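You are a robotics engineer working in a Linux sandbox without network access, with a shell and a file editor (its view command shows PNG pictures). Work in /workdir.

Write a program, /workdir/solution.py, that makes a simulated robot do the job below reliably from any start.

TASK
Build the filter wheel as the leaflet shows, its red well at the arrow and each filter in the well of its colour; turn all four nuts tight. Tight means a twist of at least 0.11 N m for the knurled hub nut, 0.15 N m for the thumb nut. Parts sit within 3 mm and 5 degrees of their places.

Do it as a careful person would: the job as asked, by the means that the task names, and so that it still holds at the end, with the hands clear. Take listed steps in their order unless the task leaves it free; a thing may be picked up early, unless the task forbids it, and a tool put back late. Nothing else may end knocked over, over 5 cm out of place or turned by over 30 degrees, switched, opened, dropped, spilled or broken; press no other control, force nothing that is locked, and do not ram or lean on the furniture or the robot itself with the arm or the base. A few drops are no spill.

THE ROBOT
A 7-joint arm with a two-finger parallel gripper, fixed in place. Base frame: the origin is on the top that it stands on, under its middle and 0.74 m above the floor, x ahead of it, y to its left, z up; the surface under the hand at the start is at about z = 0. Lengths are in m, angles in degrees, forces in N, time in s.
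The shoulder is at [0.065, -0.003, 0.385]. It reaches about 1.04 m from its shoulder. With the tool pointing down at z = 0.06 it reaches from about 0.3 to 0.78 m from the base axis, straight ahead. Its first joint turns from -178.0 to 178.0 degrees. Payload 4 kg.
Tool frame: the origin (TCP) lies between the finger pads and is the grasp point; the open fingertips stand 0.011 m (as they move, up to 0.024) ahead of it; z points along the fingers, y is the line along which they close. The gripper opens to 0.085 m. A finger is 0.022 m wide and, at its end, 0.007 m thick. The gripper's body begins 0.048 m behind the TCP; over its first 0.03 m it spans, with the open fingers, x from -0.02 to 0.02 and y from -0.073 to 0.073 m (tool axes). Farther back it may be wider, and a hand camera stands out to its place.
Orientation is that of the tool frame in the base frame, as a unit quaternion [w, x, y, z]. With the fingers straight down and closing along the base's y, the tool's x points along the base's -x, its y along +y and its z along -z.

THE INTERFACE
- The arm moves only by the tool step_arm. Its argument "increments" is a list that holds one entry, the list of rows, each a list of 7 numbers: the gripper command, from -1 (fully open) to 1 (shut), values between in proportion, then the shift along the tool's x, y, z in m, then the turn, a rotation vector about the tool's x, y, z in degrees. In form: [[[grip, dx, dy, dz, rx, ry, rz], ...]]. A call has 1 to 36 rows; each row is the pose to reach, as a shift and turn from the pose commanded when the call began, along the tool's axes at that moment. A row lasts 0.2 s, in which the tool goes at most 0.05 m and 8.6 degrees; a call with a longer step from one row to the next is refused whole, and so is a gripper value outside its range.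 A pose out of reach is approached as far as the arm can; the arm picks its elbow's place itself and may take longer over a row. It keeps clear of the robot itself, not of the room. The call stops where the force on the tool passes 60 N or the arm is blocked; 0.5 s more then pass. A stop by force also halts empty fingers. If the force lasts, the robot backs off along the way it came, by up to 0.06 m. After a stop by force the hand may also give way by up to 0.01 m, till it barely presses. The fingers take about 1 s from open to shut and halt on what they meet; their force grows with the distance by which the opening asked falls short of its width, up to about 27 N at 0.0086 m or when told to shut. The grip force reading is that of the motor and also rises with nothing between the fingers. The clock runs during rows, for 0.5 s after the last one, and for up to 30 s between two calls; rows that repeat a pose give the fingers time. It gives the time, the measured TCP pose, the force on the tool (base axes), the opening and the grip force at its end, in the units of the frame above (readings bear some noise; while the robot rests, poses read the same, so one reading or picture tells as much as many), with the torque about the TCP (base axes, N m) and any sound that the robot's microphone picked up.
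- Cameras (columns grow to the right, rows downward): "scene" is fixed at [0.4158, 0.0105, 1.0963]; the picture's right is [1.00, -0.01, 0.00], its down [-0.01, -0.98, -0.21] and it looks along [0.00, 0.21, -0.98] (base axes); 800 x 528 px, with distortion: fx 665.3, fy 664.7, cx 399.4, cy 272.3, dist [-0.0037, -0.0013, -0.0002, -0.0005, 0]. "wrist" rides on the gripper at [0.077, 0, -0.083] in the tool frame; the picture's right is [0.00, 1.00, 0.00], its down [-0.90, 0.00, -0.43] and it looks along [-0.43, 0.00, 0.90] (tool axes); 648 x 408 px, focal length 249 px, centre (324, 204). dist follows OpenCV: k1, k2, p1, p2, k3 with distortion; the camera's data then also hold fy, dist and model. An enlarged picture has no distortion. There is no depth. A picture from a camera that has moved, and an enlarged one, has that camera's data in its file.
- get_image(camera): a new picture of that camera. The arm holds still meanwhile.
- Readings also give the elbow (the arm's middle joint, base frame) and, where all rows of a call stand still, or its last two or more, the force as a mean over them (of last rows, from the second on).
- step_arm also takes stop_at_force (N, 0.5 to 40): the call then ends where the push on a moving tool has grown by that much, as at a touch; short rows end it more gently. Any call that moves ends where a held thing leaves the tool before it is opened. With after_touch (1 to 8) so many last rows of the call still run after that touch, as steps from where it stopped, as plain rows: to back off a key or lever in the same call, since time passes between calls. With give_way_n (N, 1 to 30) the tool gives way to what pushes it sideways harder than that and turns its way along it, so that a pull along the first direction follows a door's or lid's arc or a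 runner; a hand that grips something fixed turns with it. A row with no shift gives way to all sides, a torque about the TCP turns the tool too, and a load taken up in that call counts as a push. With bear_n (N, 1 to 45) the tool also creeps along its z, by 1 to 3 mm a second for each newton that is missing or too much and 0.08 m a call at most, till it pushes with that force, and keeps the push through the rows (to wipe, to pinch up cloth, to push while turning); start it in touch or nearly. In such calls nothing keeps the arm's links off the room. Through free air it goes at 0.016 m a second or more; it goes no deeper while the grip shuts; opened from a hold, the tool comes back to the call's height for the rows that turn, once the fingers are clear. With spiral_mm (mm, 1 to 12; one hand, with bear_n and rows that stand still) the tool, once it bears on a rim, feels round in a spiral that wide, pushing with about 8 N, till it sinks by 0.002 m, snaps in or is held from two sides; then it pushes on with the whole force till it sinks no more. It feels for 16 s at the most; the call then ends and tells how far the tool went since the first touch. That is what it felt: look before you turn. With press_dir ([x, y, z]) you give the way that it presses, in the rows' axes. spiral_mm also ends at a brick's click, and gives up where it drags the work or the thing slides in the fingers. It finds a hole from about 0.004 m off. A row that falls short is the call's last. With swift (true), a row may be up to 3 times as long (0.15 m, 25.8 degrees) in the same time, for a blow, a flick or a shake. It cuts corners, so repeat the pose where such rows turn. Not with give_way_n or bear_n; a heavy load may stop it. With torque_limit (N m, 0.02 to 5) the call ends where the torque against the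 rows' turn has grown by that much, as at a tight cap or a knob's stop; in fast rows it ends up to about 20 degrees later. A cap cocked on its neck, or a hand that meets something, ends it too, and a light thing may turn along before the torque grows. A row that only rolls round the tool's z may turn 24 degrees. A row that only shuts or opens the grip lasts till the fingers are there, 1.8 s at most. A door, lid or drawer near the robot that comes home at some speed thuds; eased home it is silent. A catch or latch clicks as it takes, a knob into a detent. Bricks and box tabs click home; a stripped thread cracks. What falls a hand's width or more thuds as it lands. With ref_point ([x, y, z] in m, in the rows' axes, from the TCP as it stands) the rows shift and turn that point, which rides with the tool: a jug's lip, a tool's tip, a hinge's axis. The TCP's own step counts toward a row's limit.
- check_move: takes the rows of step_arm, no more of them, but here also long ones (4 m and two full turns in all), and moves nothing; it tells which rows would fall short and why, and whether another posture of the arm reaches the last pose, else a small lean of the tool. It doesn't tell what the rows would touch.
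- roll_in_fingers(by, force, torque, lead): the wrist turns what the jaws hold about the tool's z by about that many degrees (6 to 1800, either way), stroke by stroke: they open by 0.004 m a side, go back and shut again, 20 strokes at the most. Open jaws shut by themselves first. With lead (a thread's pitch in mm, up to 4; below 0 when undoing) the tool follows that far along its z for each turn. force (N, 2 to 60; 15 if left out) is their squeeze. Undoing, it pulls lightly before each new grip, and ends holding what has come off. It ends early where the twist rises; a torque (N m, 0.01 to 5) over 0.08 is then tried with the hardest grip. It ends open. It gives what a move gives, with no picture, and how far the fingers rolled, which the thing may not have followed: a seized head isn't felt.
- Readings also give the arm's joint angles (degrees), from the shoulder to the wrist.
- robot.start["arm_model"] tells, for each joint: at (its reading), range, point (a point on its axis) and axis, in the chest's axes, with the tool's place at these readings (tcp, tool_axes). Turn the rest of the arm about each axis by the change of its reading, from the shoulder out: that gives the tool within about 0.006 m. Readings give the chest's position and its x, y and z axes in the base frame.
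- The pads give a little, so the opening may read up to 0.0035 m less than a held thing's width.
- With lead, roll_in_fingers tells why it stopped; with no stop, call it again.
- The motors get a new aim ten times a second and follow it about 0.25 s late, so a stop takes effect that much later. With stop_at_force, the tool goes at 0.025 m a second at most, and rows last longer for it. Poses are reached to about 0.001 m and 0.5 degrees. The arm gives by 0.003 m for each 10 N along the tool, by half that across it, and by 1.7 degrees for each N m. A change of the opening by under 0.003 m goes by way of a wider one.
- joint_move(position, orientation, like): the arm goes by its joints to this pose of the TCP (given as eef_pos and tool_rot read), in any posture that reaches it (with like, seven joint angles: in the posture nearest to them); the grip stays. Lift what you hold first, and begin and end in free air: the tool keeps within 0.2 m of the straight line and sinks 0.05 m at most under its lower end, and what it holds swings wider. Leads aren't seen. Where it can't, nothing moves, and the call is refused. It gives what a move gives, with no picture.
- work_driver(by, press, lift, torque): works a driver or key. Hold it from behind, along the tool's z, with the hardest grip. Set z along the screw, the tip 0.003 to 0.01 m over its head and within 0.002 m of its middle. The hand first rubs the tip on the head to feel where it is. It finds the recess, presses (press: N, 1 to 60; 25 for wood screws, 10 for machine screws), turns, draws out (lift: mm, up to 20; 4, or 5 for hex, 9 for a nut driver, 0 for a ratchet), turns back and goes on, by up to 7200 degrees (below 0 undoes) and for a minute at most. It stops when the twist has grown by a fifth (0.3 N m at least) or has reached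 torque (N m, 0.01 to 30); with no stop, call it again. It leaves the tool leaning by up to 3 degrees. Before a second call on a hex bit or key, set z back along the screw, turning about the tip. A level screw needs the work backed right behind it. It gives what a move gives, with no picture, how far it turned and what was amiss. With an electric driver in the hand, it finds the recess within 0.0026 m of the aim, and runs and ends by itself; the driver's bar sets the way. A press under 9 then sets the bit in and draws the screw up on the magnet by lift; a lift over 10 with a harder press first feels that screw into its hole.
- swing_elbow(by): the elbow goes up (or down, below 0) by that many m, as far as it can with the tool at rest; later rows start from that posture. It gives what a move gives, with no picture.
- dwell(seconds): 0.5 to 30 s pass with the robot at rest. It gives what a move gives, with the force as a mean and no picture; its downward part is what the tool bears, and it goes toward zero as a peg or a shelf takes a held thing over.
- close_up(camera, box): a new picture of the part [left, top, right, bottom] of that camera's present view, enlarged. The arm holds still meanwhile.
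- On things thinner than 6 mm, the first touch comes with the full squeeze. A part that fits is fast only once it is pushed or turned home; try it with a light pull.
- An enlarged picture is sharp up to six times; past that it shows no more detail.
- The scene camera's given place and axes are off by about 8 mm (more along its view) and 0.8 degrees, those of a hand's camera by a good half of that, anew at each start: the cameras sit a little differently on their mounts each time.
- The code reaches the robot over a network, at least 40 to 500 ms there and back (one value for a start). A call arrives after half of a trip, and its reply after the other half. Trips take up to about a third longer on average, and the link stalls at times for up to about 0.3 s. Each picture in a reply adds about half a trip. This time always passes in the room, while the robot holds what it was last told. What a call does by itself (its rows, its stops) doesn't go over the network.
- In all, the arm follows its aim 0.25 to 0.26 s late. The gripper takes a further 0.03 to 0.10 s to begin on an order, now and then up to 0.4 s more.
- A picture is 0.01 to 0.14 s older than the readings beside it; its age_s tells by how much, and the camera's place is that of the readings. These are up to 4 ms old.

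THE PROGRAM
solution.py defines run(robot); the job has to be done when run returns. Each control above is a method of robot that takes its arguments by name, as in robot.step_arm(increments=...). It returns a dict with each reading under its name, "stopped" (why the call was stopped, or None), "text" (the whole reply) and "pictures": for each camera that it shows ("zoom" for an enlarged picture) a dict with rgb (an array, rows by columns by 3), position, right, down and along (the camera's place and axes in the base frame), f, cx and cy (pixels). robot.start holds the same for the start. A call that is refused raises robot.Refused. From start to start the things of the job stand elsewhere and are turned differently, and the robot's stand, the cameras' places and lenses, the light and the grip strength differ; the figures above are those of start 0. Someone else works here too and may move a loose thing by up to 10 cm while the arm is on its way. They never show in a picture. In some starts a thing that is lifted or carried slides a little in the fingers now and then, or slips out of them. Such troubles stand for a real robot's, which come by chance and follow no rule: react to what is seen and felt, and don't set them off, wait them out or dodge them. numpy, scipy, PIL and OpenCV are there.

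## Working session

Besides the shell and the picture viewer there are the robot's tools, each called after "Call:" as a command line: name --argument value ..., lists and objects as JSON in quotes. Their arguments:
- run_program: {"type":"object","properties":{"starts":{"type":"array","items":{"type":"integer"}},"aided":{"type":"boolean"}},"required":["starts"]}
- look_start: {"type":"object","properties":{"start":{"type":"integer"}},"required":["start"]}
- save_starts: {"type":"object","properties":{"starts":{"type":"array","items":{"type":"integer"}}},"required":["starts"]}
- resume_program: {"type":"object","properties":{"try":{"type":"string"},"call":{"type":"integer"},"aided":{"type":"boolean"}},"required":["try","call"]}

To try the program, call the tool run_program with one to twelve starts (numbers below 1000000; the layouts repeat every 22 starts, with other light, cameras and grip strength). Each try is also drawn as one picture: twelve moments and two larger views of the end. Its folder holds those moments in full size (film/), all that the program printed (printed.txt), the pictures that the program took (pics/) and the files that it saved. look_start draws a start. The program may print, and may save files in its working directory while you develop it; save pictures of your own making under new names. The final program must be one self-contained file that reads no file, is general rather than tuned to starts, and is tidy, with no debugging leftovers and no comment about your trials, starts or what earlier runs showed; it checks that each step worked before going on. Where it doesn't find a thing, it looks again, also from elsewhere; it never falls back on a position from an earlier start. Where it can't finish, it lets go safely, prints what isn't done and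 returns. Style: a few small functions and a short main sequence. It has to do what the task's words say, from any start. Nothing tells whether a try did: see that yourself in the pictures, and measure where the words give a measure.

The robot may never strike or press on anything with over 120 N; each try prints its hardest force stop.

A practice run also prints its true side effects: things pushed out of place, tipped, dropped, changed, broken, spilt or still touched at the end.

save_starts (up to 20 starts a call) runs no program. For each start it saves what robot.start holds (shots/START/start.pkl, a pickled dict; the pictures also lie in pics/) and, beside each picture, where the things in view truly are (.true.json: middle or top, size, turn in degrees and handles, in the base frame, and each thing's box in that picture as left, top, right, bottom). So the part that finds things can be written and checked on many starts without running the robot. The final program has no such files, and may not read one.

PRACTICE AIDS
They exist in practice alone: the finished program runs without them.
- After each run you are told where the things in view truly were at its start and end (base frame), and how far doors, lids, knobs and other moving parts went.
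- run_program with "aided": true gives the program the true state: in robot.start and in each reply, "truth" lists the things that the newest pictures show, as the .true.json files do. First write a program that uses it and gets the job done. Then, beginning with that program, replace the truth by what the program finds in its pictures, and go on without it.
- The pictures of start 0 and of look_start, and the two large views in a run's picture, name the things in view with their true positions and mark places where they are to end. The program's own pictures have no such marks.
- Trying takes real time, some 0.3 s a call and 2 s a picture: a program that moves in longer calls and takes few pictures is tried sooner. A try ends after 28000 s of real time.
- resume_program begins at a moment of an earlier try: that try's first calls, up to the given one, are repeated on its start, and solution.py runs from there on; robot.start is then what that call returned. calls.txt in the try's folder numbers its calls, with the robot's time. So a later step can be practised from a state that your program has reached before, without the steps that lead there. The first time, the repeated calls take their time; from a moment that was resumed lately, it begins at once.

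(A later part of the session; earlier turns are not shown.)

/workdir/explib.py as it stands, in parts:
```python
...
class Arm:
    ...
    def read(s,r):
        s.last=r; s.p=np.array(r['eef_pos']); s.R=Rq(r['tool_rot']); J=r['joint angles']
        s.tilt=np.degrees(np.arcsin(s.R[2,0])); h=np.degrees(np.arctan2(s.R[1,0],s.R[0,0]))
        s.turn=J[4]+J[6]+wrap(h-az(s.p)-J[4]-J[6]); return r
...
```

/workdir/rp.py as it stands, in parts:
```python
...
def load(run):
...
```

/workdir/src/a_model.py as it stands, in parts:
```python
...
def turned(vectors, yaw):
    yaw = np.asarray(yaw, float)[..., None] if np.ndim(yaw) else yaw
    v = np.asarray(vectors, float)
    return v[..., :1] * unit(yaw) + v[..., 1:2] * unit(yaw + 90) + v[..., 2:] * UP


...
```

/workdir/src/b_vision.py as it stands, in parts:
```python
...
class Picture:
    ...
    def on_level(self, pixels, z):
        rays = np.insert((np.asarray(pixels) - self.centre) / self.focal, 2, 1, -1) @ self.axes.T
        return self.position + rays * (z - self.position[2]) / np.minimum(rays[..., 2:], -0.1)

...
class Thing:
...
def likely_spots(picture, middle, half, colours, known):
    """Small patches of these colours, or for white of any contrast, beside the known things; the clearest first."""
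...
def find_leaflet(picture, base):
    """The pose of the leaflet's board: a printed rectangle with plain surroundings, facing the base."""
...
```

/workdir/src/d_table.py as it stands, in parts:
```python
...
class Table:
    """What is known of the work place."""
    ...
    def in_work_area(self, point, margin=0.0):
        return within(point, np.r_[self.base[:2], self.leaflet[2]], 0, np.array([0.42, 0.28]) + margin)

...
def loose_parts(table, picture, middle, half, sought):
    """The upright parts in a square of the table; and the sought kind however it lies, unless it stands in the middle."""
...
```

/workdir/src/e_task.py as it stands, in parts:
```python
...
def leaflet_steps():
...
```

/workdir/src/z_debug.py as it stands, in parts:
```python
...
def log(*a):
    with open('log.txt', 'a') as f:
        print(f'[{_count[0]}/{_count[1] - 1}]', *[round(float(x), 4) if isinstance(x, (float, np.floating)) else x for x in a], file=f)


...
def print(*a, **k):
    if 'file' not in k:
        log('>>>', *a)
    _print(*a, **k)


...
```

```bash
cd /workdir; cat src/z_debug.py drops2.py build.sh rp.py ed.py pv2.py dev.py; ls
```

```text
import time
np.set_printoptions(precision=3, suppress=True, linewidth=200)
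DEBUG = True
_t0 = time.time()
_count = [0, 0]


def clock():
    return f'real {time.time() - _t0:.0f} cpu {time.process_time():.0f}'


def log(*a):
    with open('log.txt', 'a') as f:
        print(f'[{_count[0]}/{_count[1] - 1}]', *[round(float(x), 4) if isinstance(x, (float, np.floating)) else x for x in a], file=f)


_print = print


def print(*a, **k):
    if 'file' not in k:
        log('>>>', *a)
    _print(*a, **k)


_order = Arm.order


def _counted(self, control, **arguments):
    _count[0] += 1
    _count[1] += control == 'close_up'
    reply = _order(self, control, **arguments)
    for text in reply['text'].split('\n'):
        if any(word in text for word in ('sound', 'thud', 'click', 'crack')):
            log('  HEARD', text[:160])
    if control != 'roll_in_fingers' and reply.get('stopped') and 'asked' not in reply['stopped']:
        log('  STOP', reply['stopped'][:200], reply['width'])
    return reply


Arm.order = _counted


def test_torque(arm, step):
    return [t['yaw'] for t in arm.reply.get('truth') or [] if 'nut' in t['name'] and apart(t['centre'], arm.pose.point) < 0.01]


def true_state(arm, thing):
    truth = arm.reply.get('truth') or []
    near = sorted(truth, key=lambda t: apart(t['centre'], thing.pose))[:1]
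    return ''.join(f"TRUE {t['name']} {t['centre']} tilt {t['tilt']} yaw {t['yaw']}" for t in near)


_put_in, _drops, _looks = put_in, {'rng': None}, looks
CHANCE = {'bush': 0.7, 'cell': 0.4, 'hub nut': 0.8, 'spacer': 0.5, 'thumb nut': 0.5}


def looks(arm, table, sought):
    for k, _ in enumerate(_looks(arm, table, sought)):
        yield
        if k >= 3:
            return


def put_in(arm, table, step):
    if _drops['rng'] is None:
        _drops['rng'] = np.random.default_rng(int(abs(table.base[0]) * 1e7) % 100000)
    rng = _drops['rng']
    if _drops.get(id(step)) or rng.random() > CHANCE.get(step.kind, 0):
        _drops[id(step)] = 1
        return _put_in(arm, table, step)
    _drops[id(step)] = 1
    heading, how = placing_heading(arm, table, step), rng.random()
    if how < 0.4:
        pose = Pose(table.base * [1, 1, 0] + UP * 0.15 + rng.normal(0, 0.003, 3), heading, rng.uniform(-10, 10))
    elif how < 0.6:
        pose = arm.held.pose_for(table.place(step) + UP * ABOVE_POSTS + rng.normal(0, 0.003, 3) * [1, 1, 0], heading)
    else:
        pose = Pose(table.base * [1, 1, 0] + UP * 0.14 + rng.uniform(-0.085, 0.085, 3) * [1, 1, 0], heading, rng.uniform(-20, 20))
    travel(arm, table, pose)
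    let_go(arm, table)
    arm.wrist_picture((0, 0, 648, 408))
    name = {'cell': 'filter cell'}.get(step.kind, step.kind)
    near = [(np.round(turned(np.array(t['centre']) - table.base * [1, 1, 0], -table.base[2]) * 1e3).tolist(), t['tilt']) for t in arm.reply.get('truth') or []
            if name in t['name'] and apart(t['centre'], table.base) < 0.16 and not any(apart(t['centre'], p.pose) < 0.004 and p.kind == step.kind and t['centre'][2] < p.floor + footprint(p)[1] for p in table.model())]
    log('DROP', step.name, round(how, 2), near)
    raise Setback('TEST DROP')


_carry_out = carry_out


def carry_out(arm, table, step):
    try:
        _carry_out(arm, table, step)
    except Unfinished as trouble:
        print('SKIPPED', step.name, trouble)
        _drops['skipped'] = _drops.get('skipped', 0) + 1
        if step.kind not in ('cell', 'thumb nut') or _drops['skipped'] > 1:
            raise
        table.forget_on_base()
cd /workdir; cat src/[a-e]_*.py src/z_debug.py > solution.py; python3 -m py_compile solution.py
exec(open('/workdir/dev.py').read())
import json,re
from PIL import Image
def load(run):
    d=glob.glob(f'/workdir/runs/{run}')[0]
    l=[x for x in open(d+'/log.txt') if 'calibration' in x][-1].split('calibration')[1]
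    v=[float(x) for x in re.findall(r'-?\d+\.?\d*(?:e-?\d+)?',l)]
    mount=np.array(v[:6])*1e-3; base=np.array(v[6:9]); level=v[9]
    F=sorted(glob.glob(d+'/pics/*_zoom.png'))
    def P(i):
        raw=json.load(open(F[i][:-3]+'json')); raw['rgb']=np.array(Image.open(F[i]).convert('RGB'))
        if raw['position'][2]>0.8: return Picture(raw,np.array(raw['position']))
        p=Picture(raw,np.array(raw['position'])-UP*level,mount)
        c,s=np.cos(np.radians(25.5)),np.sin(np.radians(25.5))
        p.tool=p.given[1]@np.array([[0,-c,-s],[1,0,0],[0,-s,c]]).T
        p.tcp=p.given[0]-p.tool@np.array([0.0769,0,-0.083])
        return p
    P.n=len(F); P.base=base; P.F=F; P.d=d
    return P
def draw(p,edges,k=2,matched=None):
    im=cv2.resize(np.uint8(p.rgb),None,fx=k,fy=k,interpolation=cv2.INTER_CUBIC)
    for i,q in enumerate(p.project(edges[0])):
        cv2.circle(im,tuple(np.int32(np.clip((q+0.5)*k*4-2,-1e5,1e5)).tolist()),4,(0,255,0) if matched is None or matched[i] else (255,0,255),-1,cv2.LINE_AA,2)
    return im
def show(ims,cols,name='a'):
    ims=list(ims)
    while len(ims)%cols: ims.append(0*ims[0])
    Image.fromarray(np.vstack([np.hstack(ims[i:i+cols]) for i in range(0,len(ims),cols)])).save(f'/workdir/v/{name}.png')
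def sub(path, old, new, count=1):
    s=open(path).read()
    assert s.count(old)>=1, (path, old[:60])
    assert count!=1 or s.count(old)==1, (path, old[:60], s.count(old))
    open(path,'w').write(s.replace(old,new))
def between(path, start, end, new):
    s=open(path).read()
    i=s.index(start); j=s.index(end,i) if end else len(s)
    open(path,'w').write(s[:i]+new+s[j:])
A,B,C,D,E,Z=[f'/workdir/src/{n}.py' for n in 'a_model b_vision c_arm d_table e_task z_debug'.split()]
import sys,glob
from PIL import Image,ImageDraw
cols=int(sys.argv[1]); W=int(sys.argv[2]); H=W*408//648
sel=[]
for a in sys.argv[3:]:
    d,idx=a.split(':')
    F=sorted(glob.glob(f'/workdir/runs/*{d}/pics/*_zoom.png')) if '_' not in d else sorted(glob.glob(f'/workdir/runs/{d}/pics/*_zoom.png'))
    for t in idx.split(','):
        r=range(int(t.split('-')[0]),int(t.split('-')[1])+1) if '-' in t[1:] else [int(t)]
        sel+=[(d,n,F[n]) for n in r if n<len(F)]
im=Image.new('RGB',(W*cols,H*((len(sel)+cols-1)//cols)))
for i,(d,n,f) in enumerate(sel):
    p=Image.open(f).convert('RGB').resize((W,H),Image.LANCZOS); ImageDraw.Draw(p).text((3,3),f'{d[-3:]} {n}',fill=(255,0,255),font_size=16); im.paste(p,((i%cols)*W,(i//cols)*H))
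im.save('/workdir/v/a.png')
import pickle,glob,time,sys,os
exec(''.join(open(f).read() for f in sorted(glob.glob('/workdir/src/[ab]_*.py'))))
np.set_printoptions(precision=4,suppress=True,linewidth=200)
def Rq(q): return Rotation.from_quat([q[1],q[2],q[3],q[0]]).as_matrix()
def pic(s,m=np.zeros(6)):
    if s['tag'] in('tile','scene2'): return Picture(s,s['position'])
    return Picture(s,np.array(s['eef'])+Rq(s['rot'])@[0.0769,0,-0.083],m)
NAME={'bronze bush':'bush','filter wheel':'wheel','filter cell':'cell','clamp disc':'disc','knurled hub nut':'hub nut','spacer sleeve':'spacer','wheel cover':'cover','thumb nut':'thumb nut','wheel base':'base','leaflet':'leaflet','magnifying glass':'leaflet'}
def truths(S):
    out=[]
    for t in S[0]['all']:
        c=np.array(t['centre']); k=NAME[t['name']]
        if k=='cover': c=c+turned([0,-0.009,0],t['yaw'])
        if k=='base': c=c+turned([0,-0.0016,0],t['yaw'])
        if not any(k==o[0] and apart(c,o[1])<0.005 for o in out): out.append((k,np.array([c[0],c[1],t['yaw']])))
    return out
RUNS=sorted(glob.glob('/workdir/runs/00[89]_*/shots.pkl'))
__pycache__
body.py
build.sh
c1.py
c2.py
c3.py
cal.pkl
cal5.npy
dev.py
drops.py
drops2.py
e1.py
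e2.py
e3.py
e4.py
e5.py
e6.py
e7.py
ed.py
explib.py
h1.py
h2.py
h3.py
l1.py
l2.py
l2a.txt
l2b.txt
l3.py
mont.py
old
pics
pv.py
pv2.py
rp.py
runs
s1.py
s1a.txt
s1b.txt
shots
solution.py
src
start0
t1.py
t2.py
t3.py
t3b.py
t4.py
t5.py
t6.py
t7.py
t8.py
tab.py
torq.py
tumble.py
v
vis0.py
```

```bash
cd /workdir; grep -v "  rest" runs/022_start234/log.txt | cut -c1-260 | sed -n '95,190p'
```

```text
[217/77] SEARCH search_model 
[219/78]   base [-0.053  0.241  0.014] [60.885 62.115]
[219/78]   wheel 0.2188 1.0338 -0.0312
[222/78]   ELBOW -0.1612 -0.0279 None [32.4, 38.9, -7.7, 90.7, 6.3, 50.8, 145.8]
[226/80]   on the model [(array([0.448, 0.306, 0.039]), 0, 0.45)]
[232/81]   ELBOW 0.1941 0.0604 None [52.0, 46.7, 20.1, 89.6, -20.0, 47.4, -135.8]
[233/82] NOT THERE Thing(kind='cell', pose=array([0.448, 0.306, 0.   ]), colour='white', score=np.float32(0.4537871), lean=0, floor=np.float64(0.0393))
[233/82] SEARCH survey 
[250/93] NOT THERE Thing(kind='cell', pose=array([   0.267,    0.206, -103.   ]), colour='white', score=np.float32(0.63384765), lean=90, floor=np.float64(0.003))
[256/95] located cell white [  -1.6    3.7 -147. ] [660.973 340.57  147.   ] 0.5495 lean 15 floor -0.0 TRUE wheel cover [0.669, 0.394, 0.009] tilt 0 yaw -10.0
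[256/95] >>> white cell: the arm finds no way to get there 668.0 [0.659 0.377 0.115] 0.0852
[265/100] located cell white [  2.9   0.2 176. ] [658.073 340.37  -29.   ] 0.5113 lean 15 floor 0.0 TRUE wheel cover [0.669, 0.394, 0.009] tilt 0 yaw -10.0
[265/100] >>> white cell: the arm finds no way to get there 700.0 [0.676 0.369 0.114] 0.0852
[272/103] NOT THERE Thing(kind='cell', pose=array([   0.542,    0.403, -101.5  ]), colour='white', score=np.float32(0.55491126), lean=90, floor=np.float64(0.0))
[279/106] located cell white [ -0.3  -1.3 -11.5] [658.373 341.67  -17.5  ] 0.484 lean 15 floor -0.0 TRUE wheel cover [0.669, 0.394, 0.009] tilt 0 yaw -10.0
[283/106] picked [  0.69   29.231   0.03  -82.731   0.   ] err [0.458 0.553 0.378] width 0.0328 to 0.0 15.0 off [-5.827  0.    29.946] room -1.2608
[283/106] >>> white cell: the fingers missed it 763.8 [0.662 0.337 0.03 ] 0.0328
[290/109] NOT THERE Thing(kind='cell', pose=array([   0.541,    0.403, -101.5  ]), colour='white', score=np.float32(0.53998333), lean=90, floor=np.float64(0.0))
[293/110] NOT THERE Thing(kind='cell', pose=array([ 0.55 ,  0.308, -7.   ]), colour='white', score=np.float32(0.557657), lean=90, floor=np.float64(0.0))
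[299/112] located cell white [ -7.7  -3.4 -76. ] [658.584 340.643 -14.   ] 0.5536 lean 15 floor 0.0035 TRUE wheel cover [0.67, 0.394, 0.009] tilt 0 yaw -10.0
[303/112] picked [ 0.689 29.643  0.036 46.357  0.   ] err [-0.284  0.557  2.57 ] width 0.0 to 0.0 15.0 off [-0.509  0.    35.046] room -1.058
[303/112] >>> white cell: the fingers missed it 832.9 [0.658 0.341 0.039] 0.0
[313/116] located cell white [ -2.7   2.3 -30. ] [661.284 338.343  16.   ] 0.5536 lean 30 floor 0.0 TRUE wheel cover [0.673, 0.394, 0.009] tilt 0 yaw -9.0
[318/116] picked [ 0.69  29.367  0.032 76.633  0.   ] err [-0.184  0.357  0.063] width 0.0313 to 0.0 30.0 off [-0.364  0.    32.047] room -0.8272
[322/116] set down [ 0.66  22.158  0.033  0.     0.   ] True [0.671 0.249 0.003] lift 0.001
[331/119] located cell white [  -4.4      0.147 -231.926] [675.602 248.701 164.5  ] 0.5207 lean 30 floor 0.004 TRUE wheel cover [0.727, 0.249, 0.018] tilt 6 yaw -90.0
[335/119] picked [  0.664  21.999   0.039 142.501   0.   ] err [1.098 0.799 3.41 ] width 0.0 to 30.0 0.0 off [-2.864 -0.    31.792] room 2.0452
[335/119] >>> white cell: the fingers missed it 929.3 [0.677 0.249 0.043] 0.0
[342/122] NOT THERE Thing(kind='cell', pose=array([   0.47 ,    0.452, -136.   ]), colour='white', score=np.float32(0.5417051), lean=90, floor=np.float64(0.0))
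[345/122]   ELBOW 0.1233 0.0406 None [70.3, 52.9, 15.3, 78.3, -15.7, 50.9, -140.1]
[346/123] NOT THERE Thing(kind='cell', pose=array([  0.327,   0.475, -83.   ]), colour='white', score=np.float32(0.5340423), lean=90, floor=np.float64(0.0))
[350/124] NOT THERE Thing(kind='cell', pose=array([  0.466,   0.441, -88.5  ]), colour='white', score=np.float32(0.6977973), lean=90, floor=np.float64(0.0))
[355/126] located cell white [ 4.2   -2.113 65.5  ] [ 322.284  476.704 -148.5  ] 0.4663 lean 90 floor 0.0 TRUE spacer sleeve [0.327, 0.475, 0.019] tilt 0 yaw 59.0
[360/126] picked [  0.531  61.997   0.025 -30.497  54.   ] err [-0.053  0.381 -0.058] width 0.0146 to -36.0 0.0 off [ 4.328  0.    24.8  ] room 12.7396
[360/126] >>> white cell: the fingers missed it 1009.9 [0.309 0.469 0.025] 0.0146
[367/128]   ELBOW 0.2108 0.0379 None [51.9, 54.2, 14.4, 75.1, 165.5, -52.5, -107.2]
[368/129] NOT THERE Thing(kind='cell', pose=array([  0.468,   0.442, -81.5  ]), colour='white', score=np.float32(0.60694987), lean=90, floor=np.float64(0.0))
[371/130] NOT THERE Thing(kind='cell', pose=array([  0.442,   0.413, -98.5  ]), colour='white', score=np.float32(0.582926), lean=90, floor=np.float64(0.0))
[374/130]   ELBOW 0.1023 0.0204 None [43.9, 55.3, 8.4, 71.4, 171.5, -53.9, -174.1]
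[375/131] NOT THERE Thing(kind='cell', pose=array([ 0.544,  0.405, 43.   ]), colour='white', score=np.float32(0.525688), lean=90, floor=np.float64(0.0))
[381/132]   ELBOW 0.1332 0.0242 None [26.6, 60.2, 10.6, 62.2, 169.4, -58.6, -173.9]
[382/133] located cell white [3.9 1.3 7.5] [671.702 247.401 157.   ] 0.5207 lean 15 floor 0.0 TRUE wheel cover [0.727, 0.246, 0.018] tilt 6 yaw -90.0
[385/133] >>> white cell: the fingers met something 1089.3 [0.668 0.243 0.034] 0.041
[400/137]   ELBOW 0.1819 0.1838 None [50.9, 84.9, 90.2, 63.2, 94.2, -92.3, -175.0]
[401/138] located cell white [-2.6 -0.3 24.5] [674.302 247.701 132.5  ] 0.5388 lean 15 floor 0.0 TRUE wheel cover [0.728, 0.246, 0.018] tilt 6 yaw -90.0
[404/138] >>> white cell: the fingers met something 1122.2 [0.675 0.248 0.048] 0.0406
[411/140]   ELBOW 0.1812 0.0083 None [23.0, 59.7, 6.0, 60.8, 174.0, -59.8, -145.1]
[420/142]   ELBOW 0.1806 0.1784 None [50.6, 84.7, 89.9, 62.0, 94.8, -92.4, -175.6]
[421/143] located cell white [-1.7  1.1 58.5] [676.002 246.601  74.   ] 0.5336 lean 15 floor 0.0105 TRUE wheel cover [0.728, 0.247, 0.018] tilt 6 yaw -90.0
[424/143] >>> white cell: the fingers met something 1164.4 [0.676 0.246 0.048] 0.0381
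[431/145]   ELBOW 0.1662 0.0394 None [26.2, 61.3, 17.2, 56.3, 163.4, -64.5, -108.6]
[438/146]   ELBOW 0.1817 0.1798 None [50.6, 84.8, 91.5, 62.2, 94.1, -93.7, -175.8]
[439/147] located cell white [-0.3 -2.3 74. ] [676.302 248.901   0.   ] 0.5336 lean 0 floor 0.0085 TRUE wheel cover [0.729, 0.247, 0.018] tilt 6 yaw -90.0
[443/147] picked [  0.665  21.992   0.04  -10.      0.   ] err [0.398 0.599 2.255] width 0.0001 to 0.0 0.0 off [-0.628  0.    34.143] room 3.1
[443/147] >>> white cell: the fingers missed it 1210.4 [0.677 0.249 0.043] 0.0001
[450/149]   ELBOW 0.2624 0.065 None [64.1, 46.5, 22.0, 96.4, 156.2, -41.8, -97.1]
[451/150] NOT THERE Thing(kind='cell', pose=array([  0.364,   0.411, -57.5  ]), colour='white', score=np.float32(0.47858748), lean=90, floor=np.float64(0.0))
[454/151] NOT THERE Thing(kind='cell', pose=array([   0.46 ,    0.425, -100.   ]), colour='white', score=np.float32(0.5274951), lean=90, floor=np.float64(0.0))
[457/152] NOT THERE Thing(kind='cell', pose=array([  0.363,   0.41 , -57.5  ]), colour='white', score=np.float32(0.49293923), lean=90, floor=np.float64(0.0))
[460/152]   ELBOW 0.1465 0.1133 None [75.6, 41.7, 36.9, 117.5, 135.9, -35.3, -169.6]
[461/153] NOT THERE Thing(kind='cell', pose=array([   0.342,    0.313, -176.   ]), colour='white', score=np.float32(0.5072068), lean=90, floor=np.float64(0.0))
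[461/153] SEARCH look_at [0.311 0.303 0.   ]
[464/153]   ELBOW 0.1192 0.0737 None [75.5, 25.6, 34.6, 110.9, 161.1, -49.0, -160.8]
[468/154]   ELBOW 0.1844 0.1637 None [89.3, 40.2, 54.5, 139.0, 112.5, -34.7, -174.0]
[472/156] NOT THERE Thing(kind='cell', pose=array([  0.267,   0.208, -28.5  ]), colour='white', score=np.float32(0.71473056), lean=90, floor=np.float64(0.003))
[475/156]   ELBOW 0.1347 0.016 None [51.1, 46.9, 6.6, 91.5, 172.8, -42.2, -142.1]
[476/157] NOT THERE Thing(kind='cell', pose=array([  0.416,   0.41 , -93.   ]), colour='white', score=np.float32(0.56746197), lean=90, floor=np.float64(0.0))
[479/158] NOT THERE Thing(kind='cell', pose=array([   0.343,    0.245, -178.5  ]), colour='white', score=np.float32(0.5422787), lean=90, floor=np.float64(0.0))
[483/158]   ELBOW 0.2739 0.2739 None [99.7, 84.6, 96.2, 103.8, 96.9, -94.7, -175.6]
[484/159] NOT THERE Thing(kind='cell', pose=array([ 0.344,  0.391, -7.   ]), colour='white', score=np.float32(0.53851926), lean=90, floor=np.float64(0.0))
[484/159] SEARCH search_model 
[486/160]   base [ 0.179 -0.309  0.02 ] [60.274 60.726]
[486/160]   wheel 0.1992 0.992 -0.0508
[493/160]   ELBOW 0.2628 0.1552 None [70.9, 45.2, 53.9, 97.3, 137.8, -59.7, -174.1]
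[497/162]   on the model [(array([0.41 , 0.283, 0.028]), 45, 0.53)]
[500/162]   ELBOW 0.139 0.0603 None [56.1, 50.4, 20.2, 86.0, 159.1, -47.6, -132.0]
[501/163] NOT THERE Thing(kind='cell', pose=array([  0.454,   0.41 , -93.   ]), colour='white', score=np.float32(0.58952993), lean=90, floor=np.float64(0.0))
[504/163]   ELBOW 0.1652 0.1314 None [70.8, 41.8, 44.0, 111.6, 138.0, -43.6, -173.2]
[508/165] located cell white [-0.3 -1.4 -5.5] [ 409.959  284.462 -151.5  ] 0.5316 lean 45 floor 0.0328 TRUE filter cell [0.41, 0.284, 0.042] tilt 52 yaw -77.0
[512/165] picked [ 0.451 39.106  0.067 79.394  0.   ] err [ 0.441 -0.462 -0.226] width 0.0153 to 0.0 45.0 off [ 0.622 -0.    33.546] room 3.4298
[516/165] set down [ 0.389 54.117  0.035  0.     0.   ] True [0.289 0.316 0.006] lift 0.001
[522/167] located cell white [  -2.121   -1.    -179.896] [291.024 316.875 -35.5  ] 0.7059 lean 90 floor 0.0 TRUE filter cell [0.29, 0.317, 0.014] tilt 90 yaw -125.0
[526/167] >>> white cell: the fingers met something 1500.2 [0.303 0.309 0.046] 0.0385
[528/169] >>> SKIPPED white cell it failed again and again
[533/169]   ELBOW 0.1383 0.0684 None [38.7, 36.9, 22.6, 129.1, 139.5, -21.0, -106.9]
[535/171]   sight cell [-0.402 -0.159  0.     0.   ] 0.6526
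[535/171] located cell purple [0.102 0.821 0.   ] [385.464 152.143   0.   ] 0.8322 lean 0 floor 0.0 TRUE filter cell [0.385, 0.153, 0.008] tilt 0 yaw -26.0
[538/172]   sight cell [0.253 0.344 0.    0.   ] 0.5076
[540/172] picked [ 0.359 25.054  0.032 50.     0.   ] err [-0.064 -0.343 -0.045] width 0.0271 to 0.0 0.0 off [ 0.407 -0.    31.845] room 1.0965
[541/173]   sight cell [ 0.136 -0.667  0.     0.   ] 0.4959
[543/173] >>> purple cell: a move ended short (None) 1537.5 [0.444 0.285 0.143] 0.0271
[549/175] set down [ 0.45  18.117  0.033  0.     0.   ] True [0.487 0.14  0.   ] lift 0.001
[554/175]   ELBOW 0.2432 0.0544 None [30.0, 41.2, 17.5, 112.8, 155.9, -29.5, -157.3]
[556/177]   sight cell [-0.247 -0.167  0.     0.   ] 0.6826
[556/177] located cell purple [ -0.688   0.536 -57.375] [487.746 139.477   0.   ] 0.9108 lean 0 floor 0.0 TRUE filter cell [0.487, 0.14, 0.008] tilt 0 yaw -83.0
[559/178]   sight cell [0.238 0.179 0.    0.   ] 0.8368
```

```bash
cd /workdir; awk '/\[5[5-9][0-9]\/|\[6[0-9][0-9]\//' runs/022_start232/log.txt | cut -c1-260 | grep -v "  rest .*(0, -\|XXXX" | head -70
```

```text
[552/188] NOT THERE Thing(kind='spacer', pose=array([  0.38 ,   0.298, -76.029]), colour='white', score=1.2, lean=np.float64(0.0), floor=0)
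[555/189] NOT THERE Thing(kind='spacer', pose=array([0.122, 0.518, 0.   ]), colour='white', score=0.4689312687275543, lean=0.0, floor=0.0)
[558/190] NOT THERE Thing(kind='spacer', pose=array([0.213, 0.268, 0.   ]), colour='white', score=0.4153281555204175, lean=0.0, floor=0.0)
[558/190] SEARCH look_at [0.197 0.239 0.   ]
[561/191] SEARCH search_model 
[563/192]   base [ 0.198 -0.015  0.044] [59.885 61.115]
[563/192]   wheel -0.3865 0.631 -1.1365
[569/194]   rest spacer [0.386 0.294 0.053] [(0, 12, 0.61), (90, -11, 0.22), (45, -22, 0.12)]
[569/194]   rest spacer [0.465 0.214 0.02 ] [(0, 0, 0.0), (90, -8, 0.25), (45, -14, 0.17)]
[569/194]   on the model [(array([0.38 , 0.297, 0.07 ]), 0, 0.61)]
[575/196]   rest spacer [0.38  0.297 0.071] [(0, 22, 0.72), (65, -35, 0.09), (45, -12, 0.33), (15, 25, 0.69), (90, -28, 0.22), (30, 10, 0.49)]
[575/196] located spacer None [ 0.3 -5.  85.5] [379.739 302.366 -85.5  ] 0.613 lean 15 floor 0.0695 TRUE spacer sleeve [0.38, 0.297, 0.09] tilt 0 yaw 116.0
[579/196] picked [   0.44    43.4      0.109 -128.9      0.   ] err [ 0.261  0.434 -0.195] width 0.0148 to 15.0 0.0 off [-4.427  0.    37.32 ] room 13.0816
[583/196] set down [ 0.355 26.085  0.038  0.    15.   ] True [ 0.384  0.158 -0.001] lift 0.001
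[589/198]   rest spacer [0.393 0.162 0.   ] [(0, 30, 0.66), (90, 2, 0.32)]
[589/198]   sight spacer [-0.642  0.226  0.     0.   ] 1.0778
[589/198] located spacer white [-8.624 -4.321 25.895] [392.302 162.184   0.   ] 0.6586 lean 0 floor 0.0 TRUE spacer sleeve [0.392, 0.162, 0.019] tilt 0 yaw -132.0
[592/199]   sight spacer [ 0.877 -0.348  0.     0.   ] 0.9414
[594/199] picked [ 0.37  26.015  0.046  0.     0.   ] err [-0.502  0.616 -0.013] width 0.0147 to 0.0 0.0 off [ 0.247  0.    46.44 ] room 16.7334
[595/200]   sight spacer [ 0.872 -0.013  0.     0.   ] 0.6877
[598/201]   base [-0.497  0.039  0.02 ] [50.024 49.976]
[598/201]   wheel -0.4068 0.5834 -1.1568
[600/202]   sight spacer [ 0.649 -0.186  0.     0.   ] 0.7121
[601/202]   over [-0.571  0.567] 0.0894
[604/202]   touch True -0.0007 [-0.5, 0.3, 1.1]
[607/203]   sight spacer [0.293 0.063 0.    0.   ] 0.6082
[607/203] DONE spacer 1606.8 real 2925 cpu 1078
[607/203] SEARCH look_at [0.311 0.24  0.   ]
[610/203]   ELBOW -0.1038 -0.0358 None [30.6, 19.5, -16.3, 117.7, 7.6, 43.8, -7.7]
[611/204] SEARCH search_model 
[613/205]   base [ 0.154  0.184 -0.035] [60.231 57.769]
[613/205]   wheel -0.3716 0.6434 -1.1216
[616/205]   ELBOW -0.163 -0.0696 None [26.1, 35.2, -22.3, 101.0, 17.4, 47.3, 135.4]
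[620/207]   rest spacer [0.345 0.215 0.02 ] [(0, 0, 0.0), (90, -8, 0.25), (45, -19, 0.17)]
[620/207]   on the model []
[620/207] SEARCH survey 
[625/211]   rest spacer [-0.117  0.234  0.   ] [(0, 0, 0.3), (90, 0, 0.3)]
[626/212]   rest spacer [0.581 0.667 0.   ] [(0, 2, 0.31), (90, 1, 0.3)]
[627/213]   rest spacer [0.581 0.669 0.   ] [(0, 6, 0.34), (90, 4, 0.32)]
[634/217] NOT THERE Thing(kind='spacer', pose=array([  0.869,   0.639, -22.5  ]), colour=None, score=np.float32(0.52221274), lean=90, floor=np.float64(0.0))
[634/217] >>> SKIPPED spacer it is nowhere to be found
[634/217] >>> Stopped at the spacer: it is nowhere to be found. Not done: spacer, cover, thumb nut, thumb nut, thumb nut
[636/218]   base [-0.513 -0.267  0.029] [59.885 59.115]
[636/218]   wheel -0.4006 0.6285 -1.1506
```

```bash
cd /workdir; grep -v "  rest" runs/022_start232/log.txt | cut -c1-230 | awk '/\[4[7-9][0-9]\/|\[5[0-5][0-9]\//' | head -60; grep -v "  rest" runs/022_start234/log.txt | cut -c1-260 | sed -n '190,215p'; ls runs/022_start232 runs/022_start232/film | head -40
```

```text
[471/163]   sight hub nut [0.236 0.895 0.    0.   ] 0.6081
[474/163] picked [ 0.309 20.013  0.027  0.     0.   ] err [-0.116 -0.585 -0.189] width 0.024 to 0.0 0.0 off [ 0.276 -0.    26.838] room 44.3735
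[475/164]   sight hub nut [ 0.278 -0.032  0.     0.   ] 0.4989
[478/165]   base [ 0.039 -0.008  0.023] [50.341 50.659]
[478/165]   wheel -0.3792 0.5755 0.3708
[480/166]   sight hub nut [ 0.424 -0.376  0.     0.   ] 0.5873
[481/166]   over [0.906 0.054] -0.3273
[482/166]   touch True 0.501 [-0.2, -0.5, -0.5]
[483/166]   roll 940.0 None [0.385 0.294 0.089] -220.5849 None
[484/166]   roll 890.0 None [0.384 0.294 0.086] -210.7241 None
[485/166]   roll 335.0 the twist at the wrist rose to the torque asked for [0.385 0.295 0.086] -129.9649 None
[486/166]   more 2.0 the twist at the wrist rose to the torque asked for None [-115.0]
[487/166]   more 1.0 the twist at the wrist rose to the torque asked for None [-116.0]
[488/166]   more 0.0 the twist at the wrist rose to the torque asked for None [-116.0]
[490/166] DONE hub nut 1306.0 real 2358 cpu 830
[496/168]   sight spacer [-0.601 -0.223  0.     0.   ] 0.6732
[496/168] located spacer white [ 0.882  0.036 -0.   ] [-71.033 349.025   0.   ] 0.5263 lean 0 floor 0.0 TRUE spacer sleeve [-0.071, 0.349, 0.019] tilt 0 yaw -81.0
[499/169]   sight spacer [ 0.522 -0.401  0.     0.   ] 0.9773
[501/169] picked [  0.373 110.577   0.046   0.      0.   ] err [-0.367 -0.325  0.387] width 0.0157 to 0.0 0.0 off [ 0.11   0.    46.841] room 67.687
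[502/170]   sight spacer [0.272 0.067 0.    0.   ] 0.8949
[504/170]   STOP stopped in row 1: the held thing left the tool; the commanded pose is now the measured one 0.0
[504/170] >>> spacer: a move ended short (stopped in row 1: the held thing left the tool; the commanded pose is now the measured one) 1336.7 [-0.068  0.349  0.107] 0.0
[511/173] NOT THERE Thing(kind='spacer', pose=array([-0.07 ,  0.349, -0.159]), colour='white', score=1.2, lean=np.float64(0.0), floor=0)
[515/175]   sight spacer [-0.582  0.174  0.     0.   ] 1.0567
[515/175] located spacer white [-0.846 -0.297  0.   ] [220.387 254.714   0.   ] 0.6238 lean 0 floor 0.0 TRUE spacer sleeve [0.22, 0.255, 0.019] tilt 0 yaw -101.0
[518/176]   sight spacer [1.031 0.585 0.    0.   ] 0.879
[520/176] picked [ 0.301 57.802  0.046 60.     0.   ] err [0.313 0.286 0.487] width 0.0164 to 0.0 0.0 off [-0.038 -0.    46.937] room 1.0531
[521/177]   sight spacer [1.027 0.019 0.    0.   ] 0.9386
[524/178]   base [ 0.46  -0.2   -0.037] [43. 58.]
[524/178]   wheel -0.0927 0.5267 0.4073
[526/179]   sight spacer [ 1.852 -0.097  0.     0.   ] 0.812
[527/179]   over [-0.028  0.484] 0.0831
[530/179]   touch True 0.3017 [-0.3, -0.6, -0.4]
[533/180]   sight spacer [0.462 0.52  0.    0.   ] 0.6065
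[533/180] DONE spacer 1394.0 real 2498 cpu 868
[537/182]   sight spacer [-0.446  0.011  0.     0.   ] 0.7447
[537/182] located spacer white [-1.584  0.159  0.   ] [128.962 504.235   0.   ] 0.6494 lean 0 floor 0.0 TRUE spacer sleeve [0.129, 0.504, 0.019] tilt 0 yaw 170.0
[540/183]   sight spacer [ 0.34  -0.428  0.     0.   ] 0.9567
[542/183] picked [ 0.509 82.212  0.046 30.     0.   ] err [-0.262  0.465  0.287] width 0.0158 to 0.0 0.0 off [-0.514 -0.    46.739] room 0.7372
[543/184]   sight spacer [ 0.198 -0.201  0.     0.   ] 0.8996
[547/185] DROP spacer 0.2 [([-6.0, 3.0, 90.0], 0)]
[547/185] >>> spacer: TEST DROP 1426.2 [0.379 0.297 0.152] 0.0245
[552/188] NOT THERE Thing(kind='spacer', pose=array([  0.38 ,   0.298, -76.029]), colour='white', score=1.2, lean=np.float64(0.0), floor=0)
[555/189] NOT THERE Thing(kind='spacer', pose=array([0.122, 0.518, 0.   ]), colour='white', score=0.4689312687275543, lean=0.0, floor=0.0)
[558/190] NOT THERE Thing(kind='spacer', pose=array([0.213, 0.268, 0.   ]), colour='white', score=0.4153281555204175, lean=0.0, floor=0.0)
[558/190] SEARCH look_at [0.197 0.239 0.   ]
[559/178]   sight cell [0.238 0.179 0.    0.   ] 0.8368
[561/178] picked [ 0.45  18.06   0.032  0.     0.   ] err [-0.046 -0.277 -0.045] width 0.027 to 0.0 0.0 off [ 0.186 -0.    31.845] room 32.642
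[562/179]   sight cell [-0.073 -0.156  0.     0.   ] 0.7229
[564/179] >>> purple cell: a move ended short (None) 1580.8 [0.463 0.27  0.137] 0.0279
[570/181] set down [ 0.45  18.117  0.033  0.     0.   ] True [0.488 0.139 0.   ] lift 0.001
[575/181]   ELBOW 0.2908 0.0684 None [33.7, 42.1, 22.7, 112.7, 150.1, -30.9, -152.2]
[577/183]   sight cell [-0.155 -0.033  0.     0.   ] 0.6919
[577/183] located cell purple [ 0.117  0.679 -0.244] [487.743 138.562   0.   ] 0.8426 lean 0 floor 0.0 TRUE filter cell [0.487, 0.139, 0.008] tilt 0 yaw -84.0
[580/184]   sight cell [0.005 0.375 0.    0.   ] 0.7562
[583/184] picked [ 0.45  17.949  0.032  0.     0.   ] err [-0.543  1.138  0.255] width 0.0271 to 0.0 0.0 off [ 0.204  0.    32.143] room 32.9617
[584/185]   sight cell [-0.154 -0.169  0.     0.   ] 0.6423
[586/185] >>> purple cell: a move ended short (None) 1625.4 [0.463 0.27  0.138] 0.0271
[592/187] set down [ 0.45  18.117  0.033  0.     0.   ] True [ 0.488  0.14  -0.   ] lift 0.001
[597/187]   ELBOW 0.2923 0.057 None [31.1, 41.5, 18.7, 112.7, 155.1, -29.8, -157.1]
[599/189]   sight cell [-0.331 -0.168  0.     0.   ] 0.6964
[599/189] located cell purple [0.243 0.562 0.357] [487.404 138.977   0.   ] 0.8918 lean 0 floor 0.0 TRUE filter cell [0.487, 0.139, 0.008] tilt 0 yaw -83.0
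[602/190]   sight cell [0.607 0.044 0.    0.   ] 0.8148
[604/190] picked [ 0.449 18.013  0.032  0.     0.   ] err [0.296 1.223 0.155] width 0.0272 to 0.0 0.0 off [-0.77   0.    32.041] room 32.9617
[605/191]   sight cell [-0.006 -0.268  0.     0.   ] 0.7434
[607/191] >>> purple cell: a move ended short (None) 1669.6 [0.462 0.269 0.138] 0.0272
[613/193] set down [ 0.451 18.117  0.033  0.     0.   ] True [0.488 0.14  0.   ] lift 0.001
[618/193]   ELBOW 0.2955 0.0695 None [33.7, 42.0, 22.7, 113.2, 149.3, -30.5, -151.1]
[620/195]   sight cell [-0.174 -0.077  0.     0.   ] 0.6831
[620/195] located cell purple [-0.304  0.128 -0.471] [488.071 139.737   0.   ] 0.9041 lean 0 floor 0.0 TRUE filter cell [0.488, 0.14, 0.008] tilt 0 yaw -84.0
[623/196]   sight cell [0.504 0.111 0.    0.   ] 0.8104
[625/196] picked [ 0.45  18.078  0.032  0.     0.   ] err [-0.371 -0.337 -0.045] width 0.0274 to 0.0 0.0 off [ 0.608 -0.    31.842] room 32.3736
runs/022_start232:
calls.txt
film
film.png
log.txt
pics
printed.txt
solution.py

runs/022_start232/film:
00_0s.png
01_43s.png
02_85s.png
03_136s.png
04_240s.png
05_337s.png
06_567s.png
07_795s.png
08_1040s.png
09_1303s.png
10_1526s.png
11_1740s.png
```

```bash
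cd /workdir; python3 - <<'E'
import glob,re
for f in sorted(glob.glob('runs/*/log.txt')):
    n=0;m=0
    for l in open(f):
        if 'ELBOW' in l:
            j=eval(l[l.rindex('['):]); m+=1
            if j[5]<0 or abs(j[4])>90: n+=1
    if n: print(f,n,m)
E
python3 - <<'E'
import pickle,glob
s=pickle.load(open(sorted(glob.glob('/workdir/shots/*/start.pkl'))[0],'rb'))
for j in s['arm_model']['joints'] if 'joints' in s['arm_model'] else s['arm_model'].items(): print(j)
E
sed -n '355,372p' runs/022_start234/calls.txt | cut -c1-200; python3 pv2.py 3 620 022_start232:171,173,209 022_start233:104,105,106 022_start234:94,95,164
```

```text
runs/021_start223/log.txt 1 27
runs/021_start225/log.txt 28 30
runs/022_start234/log.txt 29 33
('at', [62.24, 36.16, -6.39, 84.76, 4.38, 59.32, 110.34])
('range', [[-175.0, 175.0], [-126.0, 126.0], [-175.0, 175.0], [2.0, 145.0], [-175.0, 175.0], [-117.0, 117.0], [-175.0, 175.0]])
('point', [[0.06, 0.0, -0.1283], [0.0648, -0.0025, 0.0], [0.1282, 0.1044, 0.1699], [0.1802, 0.2166, 0.3402], [0.2367, 0.3872, 0.2343], [0.2682, 0.4726, 0.1802], [0.268, 0.4727, 0.0128]])
('axis', [[0.0, 0.0, 1.0], [-0.8849, 0.4658, 0.0], [-0.2748, -0.5221, -0.8074], [-0.9212, 0.3834, 0.0656], [-0.2993, -0.8064, 0.5101], [-0.9375, 0.3479, 0.0], [-0.0001, -0.0001, 1.0]])
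('slides', [False, False, False, False, False, False, False])
('tcp', [0.2681, 0.4727, -0.1293])
('tool_axes', [[-1.0, 0.0004, -0.0001], [0.0003, 1.0, 0.0001], [0.0001, 0.0001, -1.0]])
355 993.4 s close_up
356 999.3 s check_move
357 999.6 s check_move
358 1005.8 s step_arm
359 1008.1 s step_arm
360 1009.9 s step_arm
361 1010.1 s close_up
362 1010.5 s close_up
363 1011.9 s step_arm
364 1014.1 s step_arm
365 1019.0 s check_move
366 1022.5 s step_arm
367 1025.9 s swing_elbow
368 1026.1 s close_up
369 1036.7 s check_move
370 1038.7 s step_arm
371 1038.9 s close_up
372 1047.0 s check_move
```

View /workdir/v/a.png

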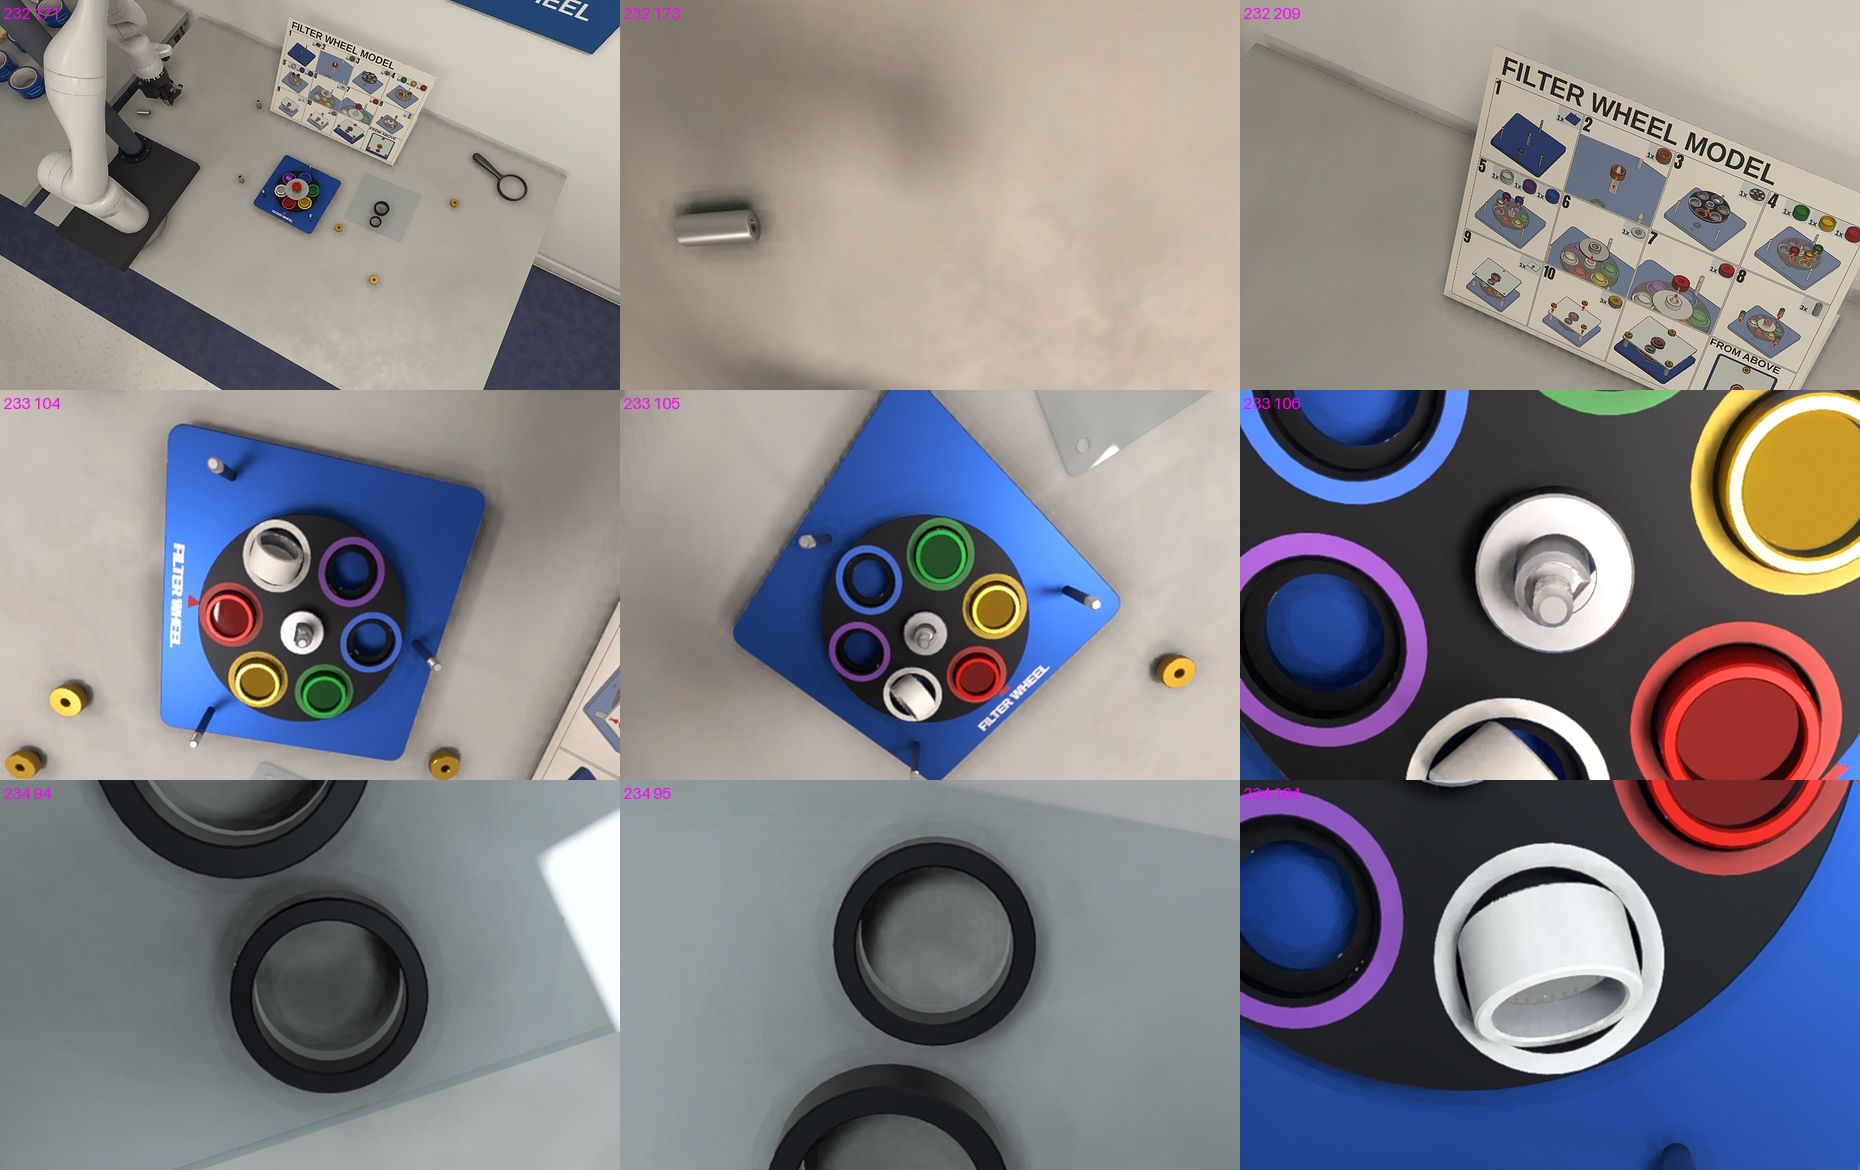

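```bash
cd /workdir; sed -i "s#/workdir/src/\[ab\]_\*.py#/workdir/src/[a-e]_*.py#" dev.py; grep -q "^def log" dev.py || echo "def log(*a): print(*a)" >> dev.py
cat > u1.py <<'E'
exec(open('rp.py').read())
P=load('022_start232')
T=Table(); T.base=P.base
ov=P(0); T.leaflet,s=find_leaflet(ov,P.base); print(T.base,T.leaflet,s)
p=P(173)
sought=leaflet_steps()[11]
print(p.on_level([110,235],0.008))
mid=np.array([-0.07,0.349,0])
sp=likely_spots(p,mid,0.16,('white',),[]); print(sp)
print(loose_parts(T,p,mid,0.16,Thing('spacer',mid,'white',1.2)))
print(T.in_work_area(np.array([-0.174,0.311,0]),0.12), turned((np.array([-0.174,0.311,0])-T.base)*[1,1,0],-T.leaflet[2]))
E
python3 u1.py; grep -n "\[51[01]/17" runs/022_start232/log.txt | cut -c1-200
```

```text
[ 0.385  0.294 -0.327] [0.379 0.531 0.8  ] 0.7595956245888831
[-0.1718  0.314   0.008 ]
[[-0.16   0.32   0.   ]
 [-0.225  0.383  0.   ]
 [-0.186  0.312  0.   ]
 [-0.208  0.205  0.   ]
 [-0.128  0.236  0.   ]
 [-0.098  0.399  0.   ]]
  rest spacer [-0.128  0.236  0.   ] [(0, -38, 0.03), (90, -21, 0.12)]
  rest spacer [-0.098  0.399  0.   ] [(0, -21, 0.04), (90, -28, 0.06)]
[]
False [-0.5587  0.0248  0.    ]
354:[511/173]   rest spacer [-0.126  0.236  0.   ] [(0, -38, 0.04), (90, -21, 0.12)]
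355:[511/173]   rest spacer [-0.097  0.399  0.   ] [(0, -21, 0.04), (90, -28, 0.06)]
356:[511/173] NOT THERE Thing(kind='spacer', pose=array([-0.07 ,  0.349, -0.159]), colour='white', score=1.2, lean=np.float64(0.0), floor=0)
```

```bash
cd /workdir; cp -r src old/src_run022; grep -n "\[.*/10[4-7]\]" runs/022_start233/log.txt | grep -v "  rest" | cut -c1-220 | head; grep -h -A3 "^\(8\|9\|10\) " runs/022_start233/calls.txt | head -5; python3 - <<'E'
import re,glob
# where slips were noticed, by part (for the design of recovery)
import collections
c=collections.Counter()
for f in sorted(glob.glob('/workdir/runs/0[012]*/log.txt')):
    t=open(f).read()
    m=re.findall(r'calibration \[[^\]]*\] \[([^\]]*)\]',t)
    if not m: continue
    b=[float(x) for x in m[-1].split()]
    for l in t.split('\n'):
        if '>>>' in l and ('left the tool' in l or 'slipped' in l):
            p=[float(x) for x in re.findall(r'\[([^\]]*)\]',l)[-1].split()]
            name=l.split('>>> ')[1].split(':')[0]
            d=((p[0]-b[0])**2+(p[1]-b[1])**2)**.5
            print(f.split('/')[-2],name,round(d,3),p[2])
E
```

```text
225:[301/105]   on the model [(array([0.399, 0.3  , 0.039]), 0, 0.46)]
227:[307/107] located cell white [-0.3 -0.3  0. ] [399.649 300.763   0.   ] 0.4574 lean 0 floor 0.0393 TRUE wheel base [0.4, 0.301, 0.035] tilt 0 yaw 1.0
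228:[311/107] picked [ 0.454 41.525  0.074  0.     0.   ] err [ 1.251 -0.063 -0.164] width 0.0116 to 0.0 0.0 off [-0.892 -0.    34.726] room 4.3
229:[311/107] >>> white cell: the fingers missed it 740.2 [0.401 0.301 0.074] 0.0116
8 22.2 s close_up
9 24.8 s close_up
10 26.8 s close_up
11 28.7 s close_up
12 30.4 s close_up
016_start102 green cell 0.204 0.09
016_start102 thumb nut 0.333 0.087
016_start102 thumb nut 0.201 0.087
016_start102 thumb nut 0.173 0.089
016_start103 wheel 0.296 0.095
016_start103 white cell 0.291 0.095
016_start105 thumb nut 0.388 0.088
016_start105 thumb nut 0.341 0.089
016_start105 thumb nut 0.281 0.09
016_start107 thumb nut 0.477 0.091
016_start108 blue cell 0.235 0.042
016_start108 thumb nut 0.351 0.091
016_start109 bush 0.166 0.044
016_start109 red cell 0.085 0.152
016_start109 thumb nut 0.234 0.089
016_start114 thumb nut 0.183 0.046
017_start202 thumb nut 0.328 0.088
017_start208 white cell 0.216 0.077
017_start208 thumb nut 0.198 0.049
021_start221 purple cell 0.192 0.092
021_start221 spacer 0.16 0.086
021_start228 bush 0.001 0.148
021_start229 bush 0.002 0.152
022_start232 blue cell 0.066 0.14
022_start232 spacer 0.456 0.107Traceback (most recent call last):
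  File "<stdin>", line 12, in <module>
ValueError: could not convert string to float: '782/241'
```

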